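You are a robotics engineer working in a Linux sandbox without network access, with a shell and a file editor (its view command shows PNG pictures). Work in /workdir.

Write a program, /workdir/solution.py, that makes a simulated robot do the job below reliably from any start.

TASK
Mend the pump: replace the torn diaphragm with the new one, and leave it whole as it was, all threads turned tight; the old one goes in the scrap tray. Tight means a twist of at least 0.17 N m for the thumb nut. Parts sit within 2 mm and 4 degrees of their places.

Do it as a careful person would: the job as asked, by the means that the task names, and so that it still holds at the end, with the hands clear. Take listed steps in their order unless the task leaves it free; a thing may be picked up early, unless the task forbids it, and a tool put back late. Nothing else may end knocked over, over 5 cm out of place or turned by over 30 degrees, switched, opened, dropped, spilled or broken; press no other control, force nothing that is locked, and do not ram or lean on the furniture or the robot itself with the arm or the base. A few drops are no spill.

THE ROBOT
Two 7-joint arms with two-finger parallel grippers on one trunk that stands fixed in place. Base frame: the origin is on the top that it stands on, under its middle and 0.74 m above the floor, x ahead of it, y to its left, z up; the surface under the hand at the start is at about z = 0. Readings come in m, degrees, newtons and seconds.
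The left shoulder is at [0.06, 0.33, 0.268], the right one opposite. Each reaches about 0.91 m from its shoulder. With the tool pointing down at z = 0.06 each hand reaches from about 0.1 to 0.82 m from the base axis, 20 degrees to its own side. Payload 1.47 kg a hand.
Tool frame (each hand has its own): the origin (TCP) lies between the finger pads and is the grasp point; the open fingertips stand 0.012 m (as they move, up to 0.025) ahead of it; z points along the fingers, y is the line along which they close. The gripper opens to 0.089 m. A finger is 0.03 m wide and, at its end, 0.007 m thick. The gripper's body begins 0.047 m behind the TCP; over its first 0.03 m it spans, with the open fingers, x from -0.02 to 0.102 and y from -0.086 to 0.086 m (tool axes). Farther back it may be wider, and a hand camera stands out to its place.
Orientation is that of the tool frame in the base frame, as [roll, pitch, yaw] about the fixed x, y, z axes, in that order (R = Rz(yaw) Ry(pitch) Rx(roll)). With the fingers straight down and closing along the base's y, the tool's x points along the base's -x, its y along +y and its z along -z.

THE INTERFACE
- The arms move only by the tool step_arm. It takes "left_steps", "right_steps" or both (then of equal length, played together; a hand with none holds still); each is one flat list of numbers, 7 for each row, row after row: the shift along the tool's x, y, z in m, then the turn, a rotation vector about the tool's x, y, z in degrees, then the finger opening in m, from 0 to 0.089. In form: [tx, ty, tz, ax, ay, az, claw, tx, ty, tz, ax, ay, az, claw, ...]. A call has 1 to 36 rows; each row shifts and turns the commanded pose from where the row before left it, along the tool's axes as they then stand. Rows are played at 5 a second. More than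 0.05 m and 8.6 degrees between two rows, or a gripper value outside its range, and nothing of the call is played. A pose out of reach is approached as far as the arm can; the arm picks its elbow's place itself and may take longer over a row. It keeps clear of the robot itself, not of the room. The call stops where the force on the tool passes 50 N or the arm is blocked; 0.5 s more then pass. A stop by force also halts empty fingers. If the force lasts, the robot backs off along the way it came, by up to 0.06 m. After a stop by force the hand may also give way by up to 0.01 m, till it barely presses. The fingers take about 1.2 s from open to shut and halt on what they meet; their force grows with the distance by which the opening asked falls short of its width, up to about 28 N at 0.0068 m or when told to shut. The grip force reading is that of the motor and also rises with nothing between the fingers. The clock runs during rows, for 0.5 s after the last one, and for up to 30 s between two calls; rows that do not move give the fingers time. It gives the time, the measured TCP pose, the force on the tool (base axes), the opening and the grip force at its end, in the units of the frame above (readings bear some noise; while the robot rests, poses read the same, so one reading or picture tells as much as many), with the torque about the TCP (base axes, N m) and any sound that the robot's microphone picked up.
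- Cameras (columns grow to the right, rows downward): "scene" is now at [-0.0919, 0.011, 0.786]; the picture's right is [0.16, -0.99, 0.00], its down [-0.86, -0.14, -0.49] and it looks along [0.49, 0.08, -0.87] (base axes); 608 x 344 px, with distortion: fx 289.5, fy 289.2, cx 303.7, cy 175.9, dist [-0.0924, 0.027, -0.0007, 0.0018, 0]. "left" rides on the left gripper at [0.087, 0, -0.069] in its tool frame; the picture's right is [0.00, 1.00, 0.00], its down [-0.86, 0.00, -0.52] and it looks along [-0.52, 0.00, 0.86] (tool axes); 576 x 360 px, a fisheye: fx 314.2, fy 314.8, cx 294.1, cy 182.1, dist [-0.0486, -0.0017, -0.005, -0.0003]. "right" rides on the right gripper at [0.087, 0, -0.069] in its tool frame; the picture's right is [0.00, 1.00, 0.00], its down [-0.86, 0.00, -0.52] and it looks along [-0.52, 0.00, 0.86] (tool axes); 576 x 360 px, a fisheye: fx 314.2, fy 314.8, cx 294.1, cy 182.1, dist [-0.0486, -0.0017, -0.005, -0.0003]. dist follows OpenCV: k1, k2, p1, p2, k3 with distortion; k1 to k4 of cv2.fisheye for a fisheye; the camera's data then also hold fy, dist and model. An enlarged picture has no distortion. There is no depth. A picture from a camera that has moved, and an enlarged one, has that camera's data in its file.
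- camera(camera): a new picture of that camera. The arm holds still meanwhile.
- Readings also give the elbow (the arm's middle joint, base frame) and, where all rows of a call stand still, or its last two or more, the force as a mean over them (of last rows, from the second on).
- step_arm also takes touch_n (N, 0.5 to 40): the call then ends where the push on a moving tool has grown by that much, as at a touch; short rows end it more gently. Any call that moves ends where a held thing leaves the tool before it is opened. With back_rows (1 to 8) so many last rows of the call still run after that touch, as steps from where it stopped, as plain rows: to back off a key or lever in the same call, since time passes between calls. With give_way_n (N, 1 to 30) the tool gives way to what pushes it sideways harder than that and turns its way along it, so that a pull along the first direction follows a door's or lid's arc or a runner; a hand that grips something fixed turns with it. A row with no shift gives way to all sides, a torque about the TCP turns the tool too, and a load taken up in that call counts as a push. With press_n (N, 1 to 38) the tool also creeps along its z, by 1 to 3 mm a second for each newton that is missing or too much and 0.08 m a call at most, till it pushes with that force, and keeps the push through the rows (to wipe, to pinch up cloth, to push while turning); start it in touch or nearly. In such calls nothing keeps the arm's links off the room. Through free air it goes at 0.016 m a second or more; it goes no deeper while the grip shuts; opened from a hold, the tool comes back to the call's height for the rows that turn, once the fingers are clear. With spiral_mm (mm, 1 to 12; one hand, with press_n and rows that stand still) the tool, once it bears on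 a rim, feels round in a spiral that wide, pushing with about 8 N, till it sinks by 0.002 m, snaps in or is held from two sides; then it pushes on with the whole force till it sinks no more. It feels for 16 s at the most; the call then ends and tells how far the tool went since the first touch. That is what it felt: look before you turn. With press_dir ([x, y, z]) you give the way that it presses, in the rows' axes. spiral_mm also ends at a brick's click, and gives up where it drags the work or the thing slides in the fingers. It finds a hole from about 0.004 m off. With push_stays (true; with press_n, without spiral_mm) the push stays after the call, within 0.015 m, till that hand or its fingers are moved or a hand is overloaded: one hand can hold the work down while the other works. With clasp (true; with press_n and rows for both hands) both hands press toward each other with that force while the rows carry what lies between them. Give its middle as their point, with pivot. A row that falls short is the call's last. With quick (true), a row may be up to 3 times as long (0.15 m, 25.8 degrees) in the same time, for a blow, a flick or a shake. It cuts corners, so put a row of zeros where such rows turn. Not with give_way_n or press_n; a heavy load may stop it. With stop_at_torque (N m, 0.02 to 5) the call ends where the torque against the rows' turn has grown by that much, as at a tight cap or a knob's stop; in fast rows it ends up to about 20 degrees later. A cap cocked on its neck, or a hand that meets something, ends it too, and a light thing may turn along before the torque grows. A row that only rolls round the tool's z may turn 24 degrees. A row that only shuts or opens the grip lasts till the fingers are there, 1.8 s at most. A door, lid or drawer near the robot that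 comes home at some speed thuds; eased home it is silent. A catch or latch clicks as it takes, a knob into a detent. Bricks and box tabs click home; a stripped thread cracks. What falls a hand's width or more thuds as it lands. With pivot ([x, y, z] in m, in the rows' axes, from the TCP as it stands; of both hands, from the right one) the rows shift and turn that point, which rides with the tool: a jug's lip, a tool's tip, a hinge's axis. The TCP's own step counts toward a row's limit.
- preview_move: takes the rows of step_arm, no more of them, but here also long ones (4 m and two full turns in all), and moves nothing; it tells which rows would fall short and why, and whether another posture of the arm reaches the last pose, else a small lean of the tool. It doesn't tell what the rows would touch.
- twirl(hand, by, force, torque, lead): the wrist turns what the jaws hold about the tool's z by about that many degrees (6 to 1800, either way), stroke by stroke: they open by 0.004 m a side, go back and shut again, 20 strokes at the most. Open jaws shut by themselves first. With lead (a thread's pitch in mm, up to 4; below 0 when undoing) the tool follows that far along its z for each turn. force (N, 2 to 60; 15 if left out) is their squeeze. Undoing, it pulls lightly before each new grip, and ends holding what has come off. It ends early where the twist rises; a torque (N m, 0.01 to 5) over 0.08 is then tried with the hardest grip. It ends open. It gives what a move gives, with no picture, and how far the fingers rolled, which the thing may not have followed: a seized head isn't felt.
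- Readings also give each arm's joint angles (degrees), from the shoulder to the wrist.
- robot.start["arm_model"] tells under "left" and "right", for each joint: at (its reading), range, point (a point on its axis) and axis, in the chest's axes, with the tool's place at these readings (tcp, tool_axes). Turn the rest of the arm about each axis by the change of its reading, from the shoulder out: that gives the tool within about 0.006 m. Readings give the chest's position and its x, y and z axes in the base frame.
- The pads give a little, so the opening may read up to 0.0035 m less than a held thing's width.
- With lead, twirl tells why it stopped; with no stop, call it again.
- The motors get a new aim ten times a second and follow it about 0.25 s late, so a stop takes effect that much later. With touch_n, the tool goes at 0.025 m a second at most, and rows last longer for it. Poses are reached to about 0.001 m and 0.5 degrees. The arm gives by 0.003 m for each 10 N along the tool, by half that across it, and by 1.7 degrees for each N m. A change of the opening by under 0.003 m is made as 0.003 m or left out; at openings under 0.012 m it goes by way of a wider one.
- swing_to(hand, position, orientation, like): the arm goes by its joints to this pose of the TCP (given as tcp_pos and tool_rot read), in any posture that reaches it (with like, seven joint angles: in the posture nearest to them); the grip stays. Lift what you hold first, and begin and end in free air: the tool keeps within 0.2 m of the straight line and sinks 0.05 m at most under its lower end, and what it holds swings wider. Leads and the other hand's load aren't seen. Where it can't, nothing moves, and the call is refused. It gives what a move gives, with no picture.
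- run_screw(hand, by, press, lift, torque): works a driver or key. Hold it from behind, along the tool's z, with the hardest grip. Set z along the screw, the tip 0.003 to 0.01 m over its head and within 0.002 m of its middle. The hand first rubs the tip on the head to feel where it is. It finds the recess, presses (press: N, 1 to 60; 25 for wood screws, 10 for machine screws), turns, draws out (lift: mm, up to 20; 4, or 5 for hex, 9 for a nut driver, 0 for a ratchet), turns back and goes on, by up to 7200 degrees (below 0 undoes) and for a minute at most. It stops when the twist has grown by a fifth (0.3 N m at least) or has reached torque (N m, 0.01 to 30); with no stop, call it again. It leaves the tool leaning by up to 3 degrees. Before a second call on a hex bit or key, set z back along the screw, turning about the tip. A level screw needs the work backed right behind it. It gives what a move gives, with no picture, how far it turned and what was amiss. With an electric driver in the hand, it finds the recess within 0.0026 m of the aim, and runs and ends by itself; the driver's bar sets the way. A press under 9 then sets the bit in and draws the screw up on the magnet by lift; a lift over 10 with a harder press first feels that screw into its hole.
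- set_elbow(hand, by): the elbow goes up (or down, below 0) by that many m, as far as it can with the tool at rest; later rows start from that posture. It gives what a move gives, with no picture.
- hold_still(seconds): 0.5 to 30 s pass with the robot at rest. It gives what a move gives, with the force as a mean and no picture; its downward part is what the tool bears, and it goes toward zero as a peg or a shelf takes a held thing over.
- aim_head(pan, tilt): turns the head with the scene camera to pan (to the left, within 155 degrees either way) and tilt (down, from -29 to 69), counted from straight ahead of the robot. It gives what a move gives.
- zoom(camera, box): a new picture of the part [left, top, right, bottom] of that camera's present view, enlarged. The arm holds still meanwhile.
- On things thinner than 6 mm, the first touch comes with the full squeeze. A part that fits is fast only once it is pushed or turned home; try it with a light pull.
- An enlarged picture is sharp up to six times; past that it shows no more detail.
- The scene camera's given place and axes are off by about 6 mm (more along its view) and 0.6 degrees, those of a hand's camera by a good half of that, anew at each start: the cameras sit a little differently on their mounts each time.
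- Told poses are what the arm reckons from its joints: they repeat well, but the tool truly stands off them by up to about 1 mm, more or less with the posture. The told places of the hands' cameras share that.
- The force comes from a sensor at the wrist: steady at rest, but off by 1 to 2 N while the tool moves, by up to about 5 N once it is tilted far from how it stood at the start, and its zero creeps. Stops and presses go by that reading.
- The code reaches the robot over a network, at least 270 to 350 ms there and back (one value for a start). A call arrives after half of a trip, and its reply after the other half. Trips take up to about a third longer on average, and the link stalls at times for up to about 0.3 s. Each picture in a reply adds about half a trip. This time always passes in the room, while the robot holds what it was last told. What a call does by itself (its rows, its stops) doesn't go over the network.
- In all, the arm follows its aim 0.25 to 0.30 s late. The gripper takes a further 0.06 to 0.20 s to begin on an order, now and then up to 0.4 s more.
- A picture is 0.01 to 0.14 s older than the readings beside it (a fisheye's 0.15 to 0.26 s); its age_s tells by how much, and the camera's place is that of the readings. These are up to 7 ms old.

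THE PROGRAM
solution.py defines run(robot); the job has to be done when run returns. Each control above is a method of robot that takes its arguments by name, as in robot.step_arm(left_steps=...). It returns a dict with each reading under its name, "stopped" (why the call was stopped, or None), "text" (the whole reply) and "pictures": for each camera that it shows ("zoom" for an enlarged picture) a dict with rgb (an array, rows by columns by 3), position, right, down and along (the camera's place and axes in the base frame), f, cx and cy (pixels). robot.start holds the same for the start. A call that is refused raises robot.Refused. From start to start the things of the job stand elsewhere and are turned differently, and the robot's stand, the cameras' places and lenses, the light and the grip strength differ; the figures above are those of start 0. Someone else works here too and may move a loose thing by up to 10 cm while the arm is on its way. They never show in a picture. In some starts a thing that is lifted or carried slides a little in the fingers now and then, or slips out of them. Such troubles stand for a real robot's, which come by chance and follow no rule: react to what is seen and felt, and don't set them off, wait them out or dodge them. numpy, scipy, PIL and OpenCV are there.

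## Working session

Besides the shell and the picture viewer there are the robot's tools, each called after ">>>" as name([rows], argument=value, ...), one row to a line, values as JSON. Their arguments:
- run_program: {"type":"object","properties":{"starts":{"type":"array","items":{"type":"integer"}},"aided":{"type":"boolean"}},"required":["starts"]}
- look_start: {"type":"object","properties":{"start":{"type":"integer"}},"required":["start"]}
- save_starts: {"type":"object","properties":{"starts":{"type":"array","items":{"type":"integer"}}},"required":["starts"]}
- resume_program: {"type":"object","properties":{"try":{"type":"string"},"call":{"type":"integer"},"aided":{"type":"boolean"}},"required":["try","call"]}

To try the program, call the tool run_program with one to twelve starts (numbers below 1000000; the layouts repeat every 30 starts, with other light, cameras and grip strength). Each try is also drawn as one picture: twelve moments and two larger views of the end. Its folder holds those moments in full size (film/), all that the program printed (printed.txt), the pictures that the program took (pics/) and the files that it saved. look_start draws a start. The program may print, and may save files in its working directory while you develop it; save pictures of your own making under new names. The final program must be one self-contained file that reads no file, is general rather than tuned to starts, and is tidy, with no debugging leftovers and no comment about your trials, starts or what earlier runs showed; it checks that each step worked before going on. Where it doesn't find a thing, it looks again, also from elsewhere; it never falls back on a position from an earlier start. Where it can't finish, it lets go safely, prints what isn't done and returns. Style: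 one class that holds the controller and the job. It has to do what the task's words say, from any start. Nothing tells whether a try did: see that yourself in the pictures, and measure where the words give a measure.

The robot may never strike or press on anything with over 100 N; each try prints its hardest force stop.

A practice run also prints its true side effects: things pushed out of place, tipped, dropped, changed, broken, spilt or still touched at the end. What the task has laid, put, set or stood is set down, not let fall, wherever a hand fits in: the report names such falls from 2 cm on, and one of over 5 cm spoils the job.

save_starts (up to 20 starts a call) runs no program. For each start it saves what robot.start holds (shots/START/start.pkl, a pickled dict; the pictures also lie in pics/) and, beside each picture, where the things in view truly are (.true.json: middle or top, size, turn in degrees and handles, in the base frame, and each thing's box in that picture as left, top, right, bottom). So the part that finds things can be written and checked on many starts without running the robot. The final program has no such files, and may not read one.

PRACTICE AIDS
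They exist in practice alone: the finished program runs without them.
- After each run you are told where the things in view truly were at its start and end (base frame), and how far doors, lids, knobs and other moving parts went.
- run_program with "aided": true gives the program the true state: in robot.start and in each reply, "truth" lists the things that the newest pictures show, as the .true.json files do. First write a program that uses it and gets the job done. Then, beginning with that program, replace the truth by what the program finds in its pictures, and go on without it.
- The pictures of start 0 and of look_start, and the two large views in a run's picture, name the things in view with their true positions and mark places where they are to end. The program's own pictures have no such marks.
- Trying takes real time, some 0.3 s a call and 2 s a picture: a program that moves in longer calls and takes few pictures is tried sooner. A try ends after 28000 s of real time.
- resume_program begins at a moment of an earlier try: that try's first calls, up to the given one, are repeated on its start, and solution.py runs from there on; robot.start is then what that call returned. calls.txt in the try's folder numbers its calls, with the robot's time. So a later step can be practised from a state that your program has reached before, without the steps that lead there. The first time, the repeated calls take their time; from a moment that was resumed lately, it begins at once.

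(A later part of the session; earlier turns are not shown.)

>>> run_program(starts=[27,34,35,38,39,40,41,42], aided=true)

```text
start 27: the program ran to its end; ended at 1513 s after 736 calls; force stops 0; side effects: none; picture: runs/031_start27/film.png
truly, at the start (base frame, m): new diaphragm middle [0.135, 0.178, 0.007], turned -110.0 degrees; valve plate middle [0.298, -0.03, 0.06], turned -90.0 degrees; pump head middle [0.298, -0.03, 0.079], turned -90.0 degrees; thumb nut middle [0.298, -0.001, 0.095], turned -90.0 degrees; thumb nut middle [0.298, -0.059, 0.095], turned -90.0 degrees; scrap tray top [0.368, -0.175, 0.004], turned -90.0 degrees; pump leaflet middle [0.582, 0.029, 0.133], turned -87.0 degrees; scrap tray middle [0.368, -0.175, 0.011], turned -90.0 degrees; knurled nut middle [0.318, 0.272, 0.014], turned -90.0 degrees; knurled nut middle [0.258, 0.272, 0.014], turned -90.0 degrees; heat sink middle [0.288, 0.343, 0.019], turned -90.0 degrees; small fan middle [0.418, 0.345, 0.008], turned -90.0 degrees
truly, at the end (base frame, m): new diaphragm middle [0.298, -0.03, 0.053], turned 62.0 degrees; valve plate middle [0.299, -0.03, 0.06], turned -90.0 degrees; pump head middle [0.298, -0.03, 0.079], turned -90.0 degrees; thumb nut middle [0.298, -0.001, 0.095], turned 50.0 degrees; thumb nut middle [0.298, -0.059, 0.095], turned -128.0 degrees; torn diaphragm middle [0.366, -0.173, 0.011], turned 7.0 degrees; scrap tray top [0.368, -0.175, 0.004], turned -90.0 degrees; heat sink middle [0.288, 0.343, 0.019], turned -90.0 degrees; processor middle [0.468, 0.469, 0.021], turned -90.0 degrees; small fan middle [0.418, 0.345, 0.008], turned -90.0 degrees; mainboard test stand middle [0.308, 0.54, 0.021], turned -90.0 degrees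; knurled nut middle [0.318, 0.272, 0.014], turned -90.0 degrees; graphics card middle [0.462, 0.573, 0.04], turned -90.0 degrees; knurled nut middle [0.258, 0.272, 0.014], turned -90.0 degrees; mainboard leaflet middle [0.621, 0.54, 0.133], turned -90.0 degrees; scrap tray middle [0.368, -0.175, 0.011], turned -90.0 degrees
CHAOS drop of first thumb nut in step 1 at call 76
The first thumb nut has left the fingers.
CHAOS drop of second thumb nut in step 2 at call 221
The second thumb nut has left the fingers.
CHAOS drop of first thumb nut in step 9 at call 495
The first thumb nut has left the fingers.
The first thumb nut has left the fingers.
The first thumb nut bears a twist of 0.33 N m.
The second thumb nut has slid in the fingers.
The second thumb nut bears a twist of 0.37 N m.
The pump is mended.

start 34: the program ran to its end; ended at 1284 s after 612 calls; force stops 0; side effects: none; picture: runs/031_start34/film.png
truly, at the start (base frame, m): new diaphragm middle [0.234, 0.255, 0.007], turned 70.0 degrees; valve plate middle [0.298, 0.07, 0.06], turned -90.0 degrees; pump head middle [0.298, 0.07, 0.079], turned -90.0 degrees; thumb nut middle [0.298, 0.099, 0.095], turned -90.0 degrees; thumb nut middle [0.298, 0.041, 0.095], turned -90.0 degrees; scrap tray top [0.261, -0.049, 0.004], turned 75.0 degrees; knurled nut middle [0.318, 0.372, 0.014], turned -90.0 degrees; knurled nut middle [0.258, 0.372, 0.014], turned -90.0 degrees; pump leaflet middle [0.584, 0.143, 0.133], turned -91.0 degrees; heat sink middle [0.288, 0.443, 0.019], turned -90.0 degrees; small fan middle [0.418, 0.445, 0.008], turned -90.0 degrees; scrap tray middle [0.261, -0.049, 0.011], turned 75.0 degrees; processor middle [0.468, 0.569, 0.021], turned -90.0 degrees
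truly, at the end (base frame, m): new diaphragm middle [0.298, 0.07, 0.053], turned 61.0 degrees; valve plate middle [0.298, 0.071, 0.06], turned -90.0 degrees; pump head middle [0.298, 0.07, 0.079], turned -90.0 degrees; thumb nut middle [0.298, 0.099, 0.095], turned 141.0 degrees; thumb nut middle [0.298, 0.041, 0.095], turned 160.0 degrees; torn diaphragm middle [0.26, -0.046, 0.011], turned -106.0 degrees; scrap tray top [0.261, -0.05, 0.004], turned 75.0 degrees; knurled nut middle [0.318, 0.372, 0.014], turned -90.0 degrees; heat sink middle [0.288, 0.443, 0.019], turned -90.0 degrees; knurled nut middle [0.258, 0.372, 0.014], turned -90.0 degrees; small fan middle [0.418, 0.445, 0.008], turned -90.0 degrees; processor middle [0.468, 0.569, 0.021], turned -90.0 degrees; mainboard test stand middle [0.308, 0.64, 0.021], turned -90.0 degrees; graphics card middle [0.462, 0.673, 0.04], turned -90.0 degrees; mainboard leaflet middle [0.621, 0.64, 0.133], turned -90.0 degrees
CHAOS drop of second thumb nut in step 2 at call 122
The second thumb nut has left the fingers.
CHAOS drop of pump head in step 3 at call 170
The pump head has left the fingers.
CHAOS drop of new diaphragm in step 6 at call 316
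The new diaphragm has left the fingers.
CHAOS drop of pump head in step 8 at call 404
The pump head has left the fingers.
The first thumb nut bears a twist of 0.32 N m.
The second thumb nut bears a twist of 0.41 N m.
The pump is mended.

start 35: the program ran to its end; ended at 1174 s after 543 calls; force stops 0; side effects: none; picture: runs/031_start35/film.png
truly, at the start (base frame, m): new diaphragm middle [0.042, 0.137, 0.007], turned -87.0 degrees; valve plate middle [0.248, -0.03, 0.06], turned -90.0 degrees; pump head middle [0.248, -0.03, 0.079], turned -90.0 degrees; thumb nut middle [0.248, -0.001, 0.095], turned -90.0 degrees; thumb nut middle [0.248, -0.059, 0.095], turned -90.0 degrees; scrap tray top [0.225, -0.142, 0.004], turned 168.0 degrees; pump leaflet middle [0.525, -0.079, 0.133], turned -80.0 degrees; knurled nut middle [0.268, 0.272, 0.014], turned -90.0 degrees; scrap tray middle [0.225, -0.142, 0.011], turned 168.0 degrees; knurled nut middle [0.208, 0.272, 0.014], turned -90.0 degrees; small fan middle [0.368, 0.345, 0.008], turned -90.0 degrees; heat sink middle [0.238, 0.343, 0.019], turned -90.0 degrees
truly, at the end (base frame, m): new diaphragm middle [0.042, 0.137, 0.007], turned -87.0 degrees; valve plate middle [0.248, -0.03, 0.06], turned -90.0 degrees; pump head middle [0.248, -0.03, 0.079], turned -90.0 degrees; thumb nut middle [0.29, -0.143, 0.012], turned 169.0 degrees; thumb nut middle [0.273, 0.162, 0.008], turned -37.0 degrees; scrap tray top [0.226, -0.169, 0.004], turned 152.0 degrees; processor middle [0.418, 0.469, 0.021], turned -90.0 degrees; small fan middle [0.368, 0.345, 0.008], turned -90.0 degrees; graphics card middle [0.412, 0.573, 0.04], turned -90.0 degrees; heat sink middle [0.238, 0.343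, 0.019], turned -90.0 degrees; knurled nut middle [0.268, 0.272, 0.014], turned -90.0 degrees; mainboard test stand middle [0.258, 0.54, 0.021], turned -90.0 degrees; mainboard leaflet middle [0.571, 0.54, 0.133], turned -90.0 degrees; knurled nut middle [0.208, 0.272, 0.014], turned -90.0 degrees; scrap tray middle [0.226, -0.169, 0.011], turned 152.0 degrees
CHAOS drop of second thumb nut in step 2 at call 121
The second thumb nut has left the fingers.
Stopped: could not take the second thumb nut. Not done: take off the second thumb nut; take off the pump head; take off the valve plate; lay the torn diaphragm in the tray; fit the new diaphragm; fit the valve plate; fit the pump head; screw on the first thumb nut; screw on the second thumb nut

start 38: the program ran to its end; ended at 1099 s after 502 calls; force stops 0; side effects: none; picture: runs/031_start38/film.png
truly, at the start (base frame, m): new diaphragm middle [0.311, 0.158, 0.007], turned -119.0 degrees; valve plate middle [0.248, 0.02, 0.06], turned -90.0 degrees; pump head middle [0.248, 0.02, 0.079], turned -90.0 degrees; thumb nut middle [0.248, 0.049, 0.095], turned -90.0 degrees; thumb nut middle [0.248, -0.009, 0.095], turned -90.0 degrees; scrap tray top [0.318, -0.125, 0.004], turned -90.0 degrees; pump leaflet middle [0.514, 0.022, 0.133], turned -100.0 degrees; scrap tray middle [0.318, -0.125, 0.011], turned -90.0 degrees; knurled nut middle [0.268, 0.322, 0.014], turned -90.0 degrees; knurled nut middle [0.208, 0.322, 0.014], turned -90.0 degrees; small fan middle [0.368, 0.395, 0.008], turned -90.0 degrees; heat sink middle [0.238, 0.393, 0.019], turned -90.0 degrees
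truly, at the end (base frame, m): new diaphragm middle [0.248, 0.02, 0.053], turned -163.0 degrees; valve plate middle [0.249, 0.02, 0.06], turned 89.0 degrees; pump head middle [0.201, -0.112, 0.009], turned 120.0 degrees; pump valve middle [0.256, 0.133, 0.007], turned 11.0 degrees; pump valve middle [0.248, 0.008, 0.072], turned 59.0 degrees; thumb nut middle [0.284, 0.223, 0.008], turned 23.0 degrees; thumb nut middle [0.237, 0.128, 0.008], turned 24.0 degrees; torn diaphragm middle [0.316, -0.127, 0.011], turned 8.0 degrees; scrap tray top [0.318, -0.125, 0.004], turned -90.0 degrees; small fan middle [0.368, 0.395, 0.008], turned -90.0 degrees; heat sink middle [0.238, 0.393, 0.019], turned -90.0 degrees; knurled nut middle [0.268, 0.322, 0.014], turned -90.0 degrees; processor middle [0.418, 0.519, 0.021], turned -90.0 degrees; knurled nut middle [0.208, 0.322, 0.014], turned -90.0 degrees; graphics card middle [0.412, 0.623, 0.04], turned -90.0 degrees; mainboard test stand middle [0.258, 0.59, 0.021], turned -90.0 degrees
CHAOS drop of new diaphragm in step 6 at call 207
The new diaphragm has left the fingers.
CHAOS drop of valve plate in step 7 at call 262
The valve plate has left the fingers.
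The first valve has slid in the fingers.
The first valve has slid in the fingers.
Stopped: no hand can get at the second valve. Not done: fit the pump head; screw on the first thumb nut; screw on the second thumb nut

start 39: the program ran to its end; ended at 1268 s after 539 calls; force stops 0; side effects: pump valve1 on the floor; picture: runs/031_start39/film.png
truly, at the start (base frame, m): new diaphragm middle [0.157, -0.184, 0.007], turned -77.0 degrees; valve plate middle [0.298, -0.13, 0.06], turned -90.0 degrees; pump head middle [0.298, -0.13, 0.079], turned -90.0 degrees; thumb nut middle [0.298, -0.101, 0.095], turned -90.0 degrees; thumb nut middle [0.298, -0.159, 0.095], turned -90.0 degrees; scrap tray top [0.368, -0.275, 0.004], turned -90.0 degrees; pump leaflet middle [0.567, -0.209, 0.133], turned -93.0 degrees; knurled nut middle [0.318, 0.172, 0.014], turned -90.0 degrees; scrap tray middle [0.368, -0.275, 0.011], turned -90.0 degrees; small fan middle [0.418, 0.245, 0.008], turned -90.0 degrees; knurled nut middle [0.258, 0.172, 0.014], turned -90.0 degrees; heat sink middle [0.288, 0.243, 0.019], turned -90.0 degrees
truly, at the end (base frame, m): new diaphragm middle [0.299, -0.13, 0.053], turned 103.0 degrees; valve plate middle [0.298, -0.13, 0.06], turned 90.0 degrees; pump head middle [0.395, 0.038, 0.009], turned -90.0 degrees; thumb nut middle [0.212, -0.036, 0.008], turned 97.0 degrees; thumb nut middle [0.298, -0.021, 0.008], turned -8.0 degrees; torn diaphragm middle [0.366, -0.272, 0.011], turned 0.0 degrees; scrap tray top [0.368, -0.275, 0.004], turned -90.0 degrees; graphics card middle [0.462, 0.473, 0.04], turned -90.0 degrees; mainboard test stand middle [0.308, 0.44, 0.021], turned -90.0 degrees; processor middle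 [0.468, 0.369, 0.021], turned -90.0 degrees; scrap tray middle [0.368, -0.275, 0.011], turned -90.0 degrees; heat sink middle [0.288, 0.243, 0.019], turned -90.0 degrees; mainboard leaflet middle [0.622, 0.44, 0.133], turned -90.0 degrees; small fan middle [0.418, 0.245, 0.008], turned -90.0 degrees; pump leaflet middle [0.567, -0.209, 0.133], turned -93.0 degrees; knurled nut middle [0.318, 0.172, 0.014], turned -90.0 degrees
CHAOS drop of first thumb nut in step 1 at call 78
The first thumb nut has left the fingers.
CHAOS drop of valve plate in step 4 at call 233
The valve plate has left the fingers.
Stopped: could not find the first valve. Not done: fit the pump head; screw on the first thumb nut; screw on the second thumb nut

start 40: the program ran to its end; ended at 803 s after 360 calls; force stops 0; side effects: none; picture: runs/031_start40/film.png
truly, at the start (base frame, m): new diaphragm middle [0.293, 0.128, 0.007], turned -47.0 degrees; valve plate middle [0.298, -0.08, 0.06], turned -90.0 degrees; pump head middle [0.298, -0.08, 0.079], turned -90.0 degrees; thumb nut middle [0.298, -0.051, 0.095], turned -90.0 degrees; thumb nut middle [0.298, -0.109, 0.095], turned -90.0 degrees; scrap tray top [0.368, -0.225, 0.004], turned -90.0 degrees; scrap tray middle [0.368, -0.225, 0.011], turned -90.0 degrees; pump leaflet middle [0.598, -0.009, 0.133], turned -92.0 degrees; knurled nut middle [0.318, 0.222, 0.014], turned -90.0 degrees; knurled nut middle [0.258, 0.222, 0.014], turned -90.0 degrees; small fan middle [0.418, 0.295, 0.008], turned -90.0 degrees; heat sink middle [0.288, 0.293, 0.019], turned -90.0 degrees
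truly, at the end (base frame, m): new diaphragm middle [0.293, 0.128, 0.007], turned -47.0 degrees; valve plate middle [0.166, -0.08, 0.01], turned 0.0 degrees; pump head middle [0.393, 0.064, 0.009], turned -90.0 degrees; pump valve middle [0.29, -0.212, 0.007], turned 160.0 degrees; pump valve middle [0.069, -0.047, 0.007], turned -89.0 degrees; thumb nut middle [0.214, 0.017, 0.008], turned 36.0 degrees; thumb nut middle [0.298, 0.028, 0.008], turned 38.0 degrees; torn diaphragm middle [0.298, -0.08, 0.053], turned -90.0 degrees; scrap tray top [0.368, -0.225, 0.004], turned -90.0 degrees; mainboard test stand middle [0.308, 0.49, 0.021], turned -90.0 degrees; graphics card middle [0.462, 0.523, 0.04], turned -90.0 degrees; processor middle [0.468, 0.419, 0.021], turned -90.0 degrees; heat sink middle [0.288, 0.293, 0.019], turned -90.0 degrees; small fan middle [0.418, 0.295, 0.008], turned -90.0 degrees; knurled nut middle [0.318, 0.222, 0.014], turned -90.0 degrees; knurled nut middle [0.258, 0.222, 0.014], turned -90.0 degrees
CHAOS drop of valve plate in step 4 at call 149
The valve plate has left the fingers.
CHAOS drop of torn diaphragm in step 5 at call 192
The torn diaphragm has left the fingers.
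Stopped: could not find the torn diaphragm. Not done: lay the torn diaphragm in the tray; fit the new diaphragm; fit the valve plate; fit the pump head; screw on the first thumb nut; screw on the second thumb nut

start 41: the program ran to its end; ended at 484 s after 205 calls; force stops 0; side effects: none; picture: runs/031_start41/film.png
truly, at the start (base frame, m): new diaphragm middle [0.218, 0.161, 0.007], turned 177.0 degrees; valve plate middle [0.248, -0.03, 0.06], turned -90.0 degrees; pump head middle [0.248, -0.03, 0.079], turned -90.0 degrees; thumb nut middle [0.248, -0.001, 0.095], turned -90.0 degrees; thumb nut middle [0.248, -0.059, 0.095], turned -90.0 degrees; scrap tray top [0.318, -0.175, 0.004], turned -90.0 degrees; pump leaflet middle [0.563, -0.125, 0.133], turned -91.0 degrees; knurled nut middle [0.268, 0.272, 0.014], turned -90.0 degrees; scrap tray middle [0.318, -0.175, 0.011], turned -90.0 degrees; knurled nut middle [0.208, 0.272, 0.014], turned -90.0 degrees; small fan middle [0.368, 0.345, 0.008], turned -90.0 degrees; heat sink middle [0.238, 0.343, 0.019], turned -90.0 degrees
truly, at the end (base frame, m): 
CHAOS drop of valve plate in step 4 at call 148
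The valve plate has left the fingers.
Stopped: could not find the valve plate. Not done: take off the valve plate; lay the torn diaphragm in the tray; fit the new diaphragm; fit the valve plate; fit the pump head; screw on the first thumb nut; screw on the second thumb nut

start 42: the program ran to its end; ended at 647 s after 291 calls; force stops 0; side effects: none; picture: runs/031_start42/film.png
truly, at the start (base frame, m): new diaphragm middle [0.147, -0.024, 0.007], turned 39.0 degrees; valve plate middle [0.248, -0.08, 0.06], turned -90.0 degrees; pump head middle [0.248, -0.08, 0.079], turned -90.0 degrees; thumb nut middle [0.248, -0.051, 0.095], turned -90.0 degrees; thumb nut middle [0.248, -0.109, 0.095], turned -90.0 degrees; scrap tray top [0.318, -0.225, 0.004], turned -90.0 degrees; pump leaflet middle [0.549, -0.138, 0.133], turned -90.0 degrees; scrap tray middle [0.318, -0.225, 0.011], turned -90.0 degrees; knurled nut middle [0.268, 0.222, 0.014], turned -90.0 degrees; knurled nut middle [0.208, 0.222, 0.014], turned -90.0 degrees; small fan middle [0.368, 0.295, 0.008], turned -90.0 degrees; heat sink middle [0.238, 0.293, 0.019], turned -90.0 degrees
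truly, at the end (base frame, m): new diaphragm middle [0.152, -0.024, 0.007], turned 41.0 degrees; valve plate middle [0.165, 0.076, 0.01], turned 30.0 degrees; pump head middle [0.38, 0.147, 0.009], turned -120.0 degrees; pump valve middle [0.155, 0.07, 0.022], turned 30.0 degrees; pump valve middle [0.175, 0.082, 0.022], turned 30.0 degrees; thumb nut middle [0.284, 0.113, 0.008], turned -51.0 degrees; thumb nut middle [0.248, 0.052, 0.008], turned -53.0 degrees; torn diaphragm middle [0.315, -0.223, 0.011], turned 180.0 degrees; scrap tray top [0.318, -0.225, 0.004], turned -90.0 degrees; graphics card middle [0.412, 0.523, 0.04], turned -90.0 degrees; processor middle [0.418, 0.419, 0.021], turned -90.0 degrees; mainboard test stand middle [0.258, 0.49, 0.021], turned -90.0 degrees; mainboard leaflet middle [0.572, 0.49, 0.133], turned -90.0 degrees; small fan middle [0.368, 0.295, 0.008], turned -90.0 degrees; heat sink middle [0.238, 0.293, 0.019], turned -90.0 degrees; knurled nut middle [0.268, 0.222, 0.014], turned -90.0 degrees
The first thumb nut has left the fingers.
CHAOS drop of new diaphragm in step 6 at call 262
The new diaphragm has left the fingers.
Stopped: could not find the new diaphragm. Not done: fit the new diaphragm; fit the valve plate; fit the pump head; screw on the first thumb nut; screw on the second thumb nut
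```

```bash
cd /workdir && ls && wc -l main.py && ls runs | tail -20 && cat pr.sh pq.sh
```

```text
build.py
c1.py
cal0.pkl
cal25_left.pkl
cal25_right.pkl
cl.py
crop.py
dev
edit1.py
edit2.py
edit3.py
edit4.py
g1.py
geo.py
l1.py
main.py
main_v1.py
main_v2.py
main_v3.py
main_v4.py
main_v5.py
mont.py
o1.py
o2.py
o3.py
o4.py
o5.py
o6.py
o7.py
o8.py
off.py
pics
pq.sh
pr.sh
r1.txt
r2.txt
rec.py
rec2.py
runs
shots
solution.py
start0
summ.py
surv_left.pkl
surv_right.pkl
t1.py
t2.py
t3.py
t4.py
t5.py
1467 main.py
027_start31
027_start32
028_start27
029_start27
029_start33
029_start34
029_start35
029_start36
029_start37
029_start38
029_start39
030_start27
031_start27
031_start34
031_start35
031_start38
031_start39
031_start40
031_start41
031_start42
#!/bin/sh
# pr.sh run [from] [to]
sed -e 's/ *| *\(left\|right\) joints allow.*//' -e 's/ *\(left\|right\) joints allow.*//' -e 's/STOP stopped in row \([0-9]*\) ([a-z]* hand): \(.\{0,45\}\).*/STOP \1 \2/' -e 's/move<//' -e "s/{'touch_n': \([0-9]*\)}/T\1/" runs/$1/trace.txt | awk -v a=${2:-0} -v b=${3:-99999} '{ if ($1 ~ /^[0-9]+$/) n=$1+0; if (n>=a && n<=b) print }' | cut -c1-${W:-190}
#!/bin/sh
# brief trace
W=${W:-200} ./pr.sh $1 $2 $3 | grep -v "checkpoint" | sed -e 's/ F\[[^]]*\] Tz[-0-9.]*//' | awk '/travel<(examine|rest|search)/ && !/STOP/ {next} {print}'
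```

```bash
cd /workdir && sed -n 1,420p main.py
```

```text
"""Mend the pump: take it apart, swap the diaphragm, build it up again and tighten the nuts.

Things are described as a few solids each. The same description is used to find a thing in a
picture (by colour first, then by its edges) and to keep the gripper clear of it.
Poses are 4 x 4 matrices in the base frame, in metres; angles are in degrees.
"""
from contextlib import suppress
from itertools import islice, product
from types import SimpleNamespace as Record

import cv2
import numpy as np
from numpy.linalg import inv, norm
from scipy.spatial.transform import Rotation

MM = 0.001
SIDE = {"left": 1, "right": -1}
OTHER = {"left": "right", "right": "left"}
SHOULDER = np.array([0.06, 0.33])
REST = np.array([0.33, 0.42, 0.35])     # the left hand's place out of the way
MEETING = np.array([0.33, 0, 0.34])     # where one hand passes a part to the other
TRAVEL_Z = 0.15                         # the TCP clears the pump here, with any part in hand
VIEW_Z = 0.25                           # the hand's camera takes in much of the bench from here
HOVER_TIPS = 0.04                       # the fingertips clear every loose part here
STUD_TOP = 0.098
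WIDE_OPEN = 0.089
THREAD_PITCH = 1 * MM
THREAD_LENGTH = 6 * MM                  # how far a nut rises before it is free
STROKE = 300                            # wrist roll between two grips of a nut
STROKES = 12                            # more than the thread's length takes
TWIST_AIM = 0.32                        # N m; a nut is tight from 0.17 on, but single readings chatter
TWIST_LEAST = 0.24                      # enough where the fingers slip on the knurl before that
CELL = 3 * MM                           # the bench is mapped in cells of this size
LEVEL = 2 * MM                          # and the room over it in layers of this height
BENCH = np.stack(np.meshgrid(np.arange(-0.1, 0.7, CELL), np.arange(-0.6, 0.6, CELL)), axis=-1)
TRIES = 5


def frame(shift=(0, 0, 0), turn=(0, 0, 0)):
    pose = np.eye(4)
    pose[:3, :3] = Rotation.from_rotvec(turn, degrees=True).as_matrix()
    pose[:3, 3] = shift
    return pose


def upright(position, yaw=0):
    return frame(position, (0, 0, yaw))


def pointing_down(position, heading):
    """The tool pose with the fingers straight down and the camera's side toward the heading."""
    return upright(position, heading) @ frame(turn=(180, 0, 0))


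def raised(pose, height):
    return frame((0, 0, height)) @ pose


def apply(pose, points):
    return points @ np.swapaxes(pose[..., :3, :3], -1, -2) + pose[..., None, :3, 3]


def yaw_of(pose):
    return np.degrees(np.arctan2(pose[1, 0], pose[0, 0]))


def turn_of(pose):
    return Rotation.from_matrix(pose[:3, :3]).as_rotvec(degrees=True)


def turn_between(before, after):
    """The shortest turn that takes one direction to another."""
    axis = np.cross(before, after) + (0, 1e-12, 0)
    return axis / norm(axis) * np.degrees(np.arctan2(norm(axis), np.dot(before, after)))


def tilt_of(pose):
    return norm(turn_between((0, 0, 1), pose[:3, 2]))


def lean_of(tool):
    return turn_between((0, 0, -1), tool[:3, 2])


def heading_of(tool):
    return yaw_of(frame(turn=-lean_of(tool)) @ tool)


def wrap(angle, period=360):
    return (angle + period / 2) % period - period / 2


def ramp(value, low, high):
    return np.clip((value - low) / (high - low), 0, 1)


def span(half, step):
    return np.arange(-(half // step), half // step + 1) * step


def some(points, count):
    """An even scatter from among many points."""
    return points[(np.arange(count) * 0.618034 % 1 * len(points)).astype(int)]


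def block(x, y, z, colour=None, corner=0, wall=np.inf, edges=True):
    """An upright solid from its extents in mm, with rounded corners and hollow if asked."""
    low, high = np.sort(np.array([x, y, z], float) * MM, axis=1).T
    return Record(middle=(low + high) / 2, half=(high - low) / 2, corner=corner * MM,
                  wall=wall * MM, colour=colour, edges=edges)


def disc(radius, z, colour=None, y=0, **more):
    return block((-radius, radius), (y - radius, y + radius), z, colour, radius, **more)


def corners_of(solid):
    return solid.middle + solid.half * list(product((-1, 1), repeat=3))


def probes_of(solid):
    """Points all through a solid's box, about a centimetre apart."""
    steps = [np.linspace(-half, half, int(half / 0.006) + 2) for half in solid.half]
    return solid.middle + list(product(*steps))


def rim(solid):
    """Points along a solid's outline in plan, and the outline's direction at each."""
    straight, radius = solid.half[:2] - solid.corner, solid.corner
    points, tangents = [], []
    for quarter, signs in enumerate([(1, 1), (-1, 1), (-1, -1), (1, -1)]):
        count = int(np.ceil(radius / MM))
        angles = (quarter + (np.arange(count) + 0.5) / max(count, 1)) * np.pi / 2
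        for normal in np.c_[np.cos(angles), np.sin(angles)]:
            points.append(straight * signs + radius * normal)
            tangents.append((-normal[1], normal[0]))
        along = np.array([(-1, 0), (0, -1), (1, 0), (0, 1)][quarter])
        start = straight * signs + radius * np.array([along[1], -along[0]])
        for distance in np.arange(MM, 2 * straight[quarter % 2], 2 * MM):
            points.append(start + distance * along)
            tangents.append(along)
    return np.array(points) + solid.middle[:2], np.array(tangents, float)


def solid_at(solids, points, margin=0.0):
    """The index of the last solid that holds each point, or -1."""
    index = np.full(points.shape[:-1], -1)
    for number, solid in enumerate(solids):
        beyond = np.abs(points - solid.middle) - solid.half
        plan = beyond[..., :2] + solid.corner
        gap = norm(np.maximum(plan, 0), axis=-1) + np.minimum(plan.max(-1), 0) - solid.corner
        index[(gap < margin) & (gap > -solid.wall - margin) & (beyond[..., 2] < min(margin, 0))] = number
    return index


def shadowed(solids, points, eye):
    """Which points have one of the solids between them and the eye."""
    hidden = np.zeros(len(points), bool)
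    rays = eye - points + 1e-9
    for solid in solids:
        walls = np.array([(solid.middle + side * solid.half - points) / rays for side in (-1, 1)])
        enter, leave = np.maximum(walls.min(0).max(1), 0), walls.max(0).min(1)
        hit = (leave > enter) & ~hidden
        shares = np.linspace(enter[hit], leave[hit], 14, axis=1)[:, 1:-1, None]
        hidden[hit] = (solid_at([solid], points[hit, None] + shares * rays[hit, None], -0.05 * MM) == 0).any(1)
    return hidden


def top_of(thing, pose, plan, margin=0.0):
    """The height of a thing's upper surface over points in plan, and the solid that forms it."""
    heights = apply(pose, thing.corners)[:, 2]
    levels = np.arange(heights.max() - MM / 2, heights.min(), -MM)
    columns = np.dstack([np.repeat(plan[:, None], len(levels), 1), np.tile(levels, (len(plan), 1))])
    index = solid_at(thing.solids, apply(inv(pose), columns), margin)
    first = (index >= 0).argmax(1)
    index = index[np.arange(len(plan)), first]
    return np.where(index >= 0, levels[first] + MM / 2, 0), index


def handle(side, middle, width, depth, pitches=(0, 0), slides=(0,)):
    """A place to grip a thing, in mm: the fingertips go from that side to a depth past the middle.

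    The tool may be pitched about the line between its pads within the given range, and slid along.
    """
    turn = frame(turn={"above": (180, 0, 0), "beside": (90, 0, 0), "below": (0, 0, 0)}[side])
    return Record(side=side, pose=upright(np.array(middle) * MM, -90) @ turn, width=width * MM,
                  opening=(width + (20 if width > 50 else 16)) * MM, depth=depth * MM,
                  pitches=np.arange(pitches[0], pitches[1] + 1, 10), slides=np.array(slides) * MM)


def describe(name, solids, period, threaded=False, handles=(), **more):
    """A thing with its edges; period is the turn after which it looks the same (0: round)."""
    edges, tangents = [], []
    for solid in (s for s in solids if s.edges):
        low, high = solid.middle[2] - solid.half[2], solid.middle[2] + solid.half[2]
        points, along = rim(solid)
        for z in (low, high):
            edges += [(*point, z) for point in points]
            tangents += [(*direction, 0) for direction in along]
        if not solid.corner:
            for signs, z in product(product((-1, 1), (-1, 1)), np.arange(low + MM, high, 2 * MM)):
                edges.append((*(solid.middle[:2] + solid.half[:2] * signs), z))
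                tangents.append((0, 0, 1))
    edges = np.array(edges)
    return Record(name=name, solids=solids, period=period, edges=edges, tangents=np.array(tangents),
                  corners=np.concatenate([corners_of(solid) for solid in solids]),
                  radius=norm(edges[:, :2], axis=1).max(), height=edges[:, 2].max(),
                  middle=np.array([(0, 0, edges[:, 2].max() / 2)]), colour=solids[0].colour,
                  threaded=threaded, handles=handles, pose=None, lost=False, **more)


class PumpMender:
    """The controller of both arms and the job that it does."""

    def __init__(self, robot):
        self.robot = robot
        self.state = robot.start
        self.hand = "left"
        self.opening = {hand: min(robot.start[hand + "_finger_gap"], WIDE_OPEN) for hand in SIDE}
        self.mount = {hand: inv(self.tool(hand)) @ self.told_pose(robot.start["pictures"][hand])
                      for hand in SIDE}
        self.usual_joints = {hand: list(robot.start[hand + "_joint angles"]) for hand in SIDE}
        self.scene_shift = np.eye(4)
        self.bench_colour = {}
        self.pump_for = {}
        self.clutter = np.zeros(BENCH.shape[:2])
        self.held = None
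        self.in_hand = None
        self.held_gap = 0.0
        self.clearness = 1.0
        self.describe_things()

    # ------------------------------------------------------------------ the things of the job

    def describe_things(self):
        """Sizes in mm. The pump's x runs from its stack to its motor, its y along the studs."""
        wide, long, studs, valves = (-27, 27), (-37, 37), (-29, 29), (-11.5, 11.5)
        base = [block((-40, 125), (-55, 55), (0, 4), "slate"), block((27, 95), (-17, 17), (4, 45), edges=False)]
        base += [disc(3, (50, STUD_TOP / MM), y=y) for y in studs]

        def plate(z):
            return ([block(wide, long, (z, z + 20), "pale")] + [disc(3.5, (z, z + 20), y=y) for y in studs]
                    + [disc(7, (z + 14, z + 20), y=y) for y in valves])

        def head(z):
            barbs = [block((-19 * s, -13 * s), (37 * s, 50 * s), (z + 6, z + 12), "brass", edges=False)
                     for s in (-1, 1)]
            return ([block(wide, long, (z, z + 18), "dark")] + [disc(3.5, (z, z + 18), y=y) for y in studs]
                    + [disc(7.5, (z, z + 10), y=y) for y in valves] + barbs)

        def nut(z, y=0):
            return [disc(7, (z, z + 5), "brass", y), disc(12.5, (z + 5, z + 15), "brass", y),
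                    disc(3.25, (z, z + 15), y=y)]

        def part(name, solids, period, y, z, handles, threaded=False):
            top = handles[0]
            grip_z = top.pose[2, 3] - top.depth + self.fingertip(top.width)
            return describe(name, solids, period, threaded, handles, seat=frame((0, y * MM, z * MM)),
                            opening=top.opening, grip_z=grip_z)

        def slab(name, solids, z, height):
            return part(name, solids, 180, 0, z, [
                handle("above", (0, 0, height / 2), 54, height / 2 - 3, (-20, 60), (0, -18, 18)),
                handle("below", (0, 22, height / 2), 54, 1, (-20, 20)),
                handle("beside", (17, 0, height / 2), height, 6, (-40, 40), (0, -18, 18))])

        def diaphragm(name, colour):
            return part(name, [disc(21, (0, 4), colour), disc(8, (4, 14))], 0, 0, 46, [
                handle("above", (0, 0, 10), 16, 4), handle("above", (0, 0, 11), 16, 1, (-20, 20)),
                handle("below", (0, 0, 2), 42, 1, (-20, 20))])

        self.whole_pump = describe("pump", base + [block(wide, long, (4, 50), "pale")]
                                   + plate(50) + head(70) + nut(88, -29) + nut(88, 29), 360)
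        self.pump = describe("pump body", base + [block(wide, long, (4, 46)), block(wide, long, (46, 50), wall=5)], 360)
        self.tray = describe("scrap tray", [block((-50, 50), (-38, 38), (0, 4), "brass", 7, edges=False),
                                            block((-53, 53), (-40.5, 40.5), (0, 20), "brass", 8, 3, edges=False),
                                            block((-55, 55), (-42.5, 42.5), (20, 20.5), "brass", 10, 4)], 180)
        self.old = diaphragm("torn diaphragm", "pale")
        self.new = diaphragm("new diaphragm", "red")
        self.plate = slab("valve plate", plate(0), 50, 20)
        self.head = slab("pump head", head(0), 70, 18)
        self.nuts = [part(name + " thumb nut", nut(0), 0, y, 88, [
            handle("above", (0, 0, 10), 24, 6.5, (-20, 200)), handle("below", (0, 0, 2.5), 14, 1)], True)
            for name, y in zip(("first", "second"), studs)]
        self.valves = [part(name + " valve", [disc(7, (0, 16), "blue"), disc(4.5, (15, 16), "dark")], 0, y, 64, [
            handle("above", (0, 0, 12), 14, 4, (-20, 100)), handle("below", (0, 0, 4), 14, 1)])
            for name, y in zip(("first", "second"), valves)]
        self.things = [self.pump, self.tray, self.old, self.new, self.plate, self.head, *self.nuts, *self.valves]

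    def others(self, thing):
        """The other things that stand at known places."""
        return [other for other in self.things
                if other is not thing and other is not self.held and other.pose is not None and not other.lost]

    def seat_of(self, thing):
        return self.pump.pose @ thing.seat

    def risen(self, thing):
        return thing.pose[2, 3] - self.seat_of(thing)[2, 3]

    def on_seat(self, thing):
        """Whether the thing was last known to be at its place in the pump, or above it."""
        offset = inv(self.seat_of(thing)) @ thing.pose
        square = not thing.period or abs(wrap(yaw_of(offset), 180)) < 8
        return square and tilt_of(offset) < 8 and norm(offset[:2, 3]) < 3 * MM and offset[2, 3] > -5 * MM

    @staticmethod
    def fingertip(gap):
        """How far the fingertips stand ahead of the TCP at an opening."""
        return np.interp(gap, (0.024, 0.04, 0.054, 0.07, 0.089), (0.0254, 0.0244, 0.0224, 0.0189, 0.0124))

    def fingers(self, gap):
        """The fingers and their links at an opening, as solids in the tool frame."""
        tip, inner = self.fingertip(gap) / MM, gap / MM / 2
        parts = [(13, 0, 8, 0), (16, 0, 15, 15), (18, 4, 30, 35), (20, 15, 50, 52)]
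        return [block((-half, half), (side * (inner + near), side * (inner + far)), (tip - back - 25, tip - back))
                for (half, near, far, back), side in product(parts, (-1, 1))]

    def hand_probes(self, *gaps):
        """Points of the whole hand and wrist, with the fingers at these openings."""
        body = [block((-20, 102), (-86, 86), (-77, -47)), block((-45, 45), (-45, 45), (-200, -130))]
        return np.concatenate([probes_of(solid) for solid in sum(map(self.fingers, gaps), body)])

    # ------------------------------------------------------------------ moving

    def call(self, control, **arguments):
        self.state = getattr(self.robot, control)(**arguments)
        return self.state["stopped"]

    def read(self, name):
        return np.array(self.state[f"{self.hand}_{name}"])

    def tool(self, hand=None):
        hand = hand or self.hand
        turn = Rotation.from_euler("xyz", self.state[hand + "_tool_rot"], degrees=True)
        return frame(self.state[hand + "_tcp_pos"], turn.as_rotvec(degrees=True))

    def wind(self):
        """How far the wrist is from the middle of its range; it grows with the heading."""
        return SIDE[self.hand] * self.read("joint angles")[6]

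    def flat(self, steps):
        """Rows in whole tenths of a millimetre and of a degree; each makes up for the one before."""
        rows, owed = [], np.eye(4)
        for step in steps:
            wanted = owed @ step
            shift, turn = wanted[:3, 3].round(4), turn_of(wanted).round(1)
            owed = inv(frame(shift, turn)) @ wanted
            rows += [*shift, *turn, self.opening[self.hand]]
        return {self.hand + "_steps": [float(value) for value in rows]}

    def play(self, steps, **options):
        """Plays steps given in the tool frame. Returns why they were stopped, or None."""
        for first in range(0, len(steps), 36):
            stopped = self.call("step_arm", **self.flat(steps[first:first + 36]), **options)
            if stopped:
                return stopped
        return None

    def steps_to(self, goal, pace, turn_pace=8.0):
        """A straight way to a pose that turns the way round in which the wrist has room."""
        start = self.tool()
        turn = wrap(heading_of(goal) - heading_of(start) + self.wind()) - self.wind()
        shift, tilt = goal[:3, 3] - start[:3, 3], lean_of(goal) - lean_of(start)
        count = int(max(norm(shift) / pace, (abs(turn) + norm(tilt)) / turn_pace)) + 1
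        poses = [frame(start[:3, 3] + share * shift, lean_of(start) + share * tilt)
                 @ pointing_down((0, 0, 0), heading_of(start) + share * turn)
                 for share in np.linspace(0, 1, count + 1)]
        return [inv(before) @ after for before, after in zip(poses, poses[1:])]

    def move(self, goal, pace=0.03, **options):
        return self.play(self.steps_to(goal, pace), **options)

    def lift(self, height, pace=0.02, **options):
        return self.move(raised(self.tool(), height), pace, **options)

    def roll(self, angle, advance=0.0, pace=23.5, **options):
        count = int(abs(angle) / pace) + 1
        return self.play([frame((0, 0, advance / count), (0, 0, angle / count))] * count, **options)

    def jaws(self, opening):
        self.opening[self.hand] = opening
        self.play([frame()])

    def reaches(self, goal):
        """Whether the arm can get over a pose, down to it and up again."""
        drop = max(TRAVEL_Z - goal[2, 3], 0)
        steps = self.steps_to(raised(goal, drop), 0.05, 20)
        steps += [frame(goal[2, :3] * way * drop / 3) for way in (-1, -1, -1, 1, 1, 1)]
        return "short" not in self.robot.preview_move(**self.flat(steps))["text"]

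    def goes_to(self, goal):
        way = inv(self.tool()) @ goal
        if norm(way[:3, 3]) < 3 * MM and norm(turn_of(way)) < 1.5:
            return True
        return not self.move(goal) and norm(self.tool()[:3, 3] - goal[:3, 3]) < 5 * MM

    def travel(self, goal, opening=None):
        """Goes up, sets an empty hand's opening, and goes over and down. Returns whether it got there."""
        start, points = self.tool(), self.hand_probes(0.04)
        if self.held:
            points = np.r_[points, apply(self.in_hand, self.held.edges)]
        poses = [start, goal]
        if norm(lean_of(start)) > 20:
            poses.insert(1, pointing_down(start[:3, 3], heading_of(start)))
        safe = max(TRAVEL_Z, *(STUD_TOP + 0.02 - (points @ pose[2, :3]).min() for pose in poses))
        level = max(safe, min(max(start[2, 3], goal[2, 3]), VIEW_Z))
        up, *over = [raised(pose, max(level - pose[2, 3], 0)) for pose in poses]
        if not self.goes_to(up) and self.tool()[2, 3] < safe:
            return False
        if self.held is None and opening not in (None, self.opening[self.hand]):
            self.jaws(opening)
        return all(self.goes_to(leg) for leg in (*over, goal))

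    def cramped(self):
        """Whether the arm has worked itself toward the end of a joint, or has flipped its wrist."""
        joints = self.read("joint angles")
        return max(abs(joints[0]), abs(joints[2]), abs(joints[4]) + 30) > 120 or joints[5] < 0

    def rest(self):
```

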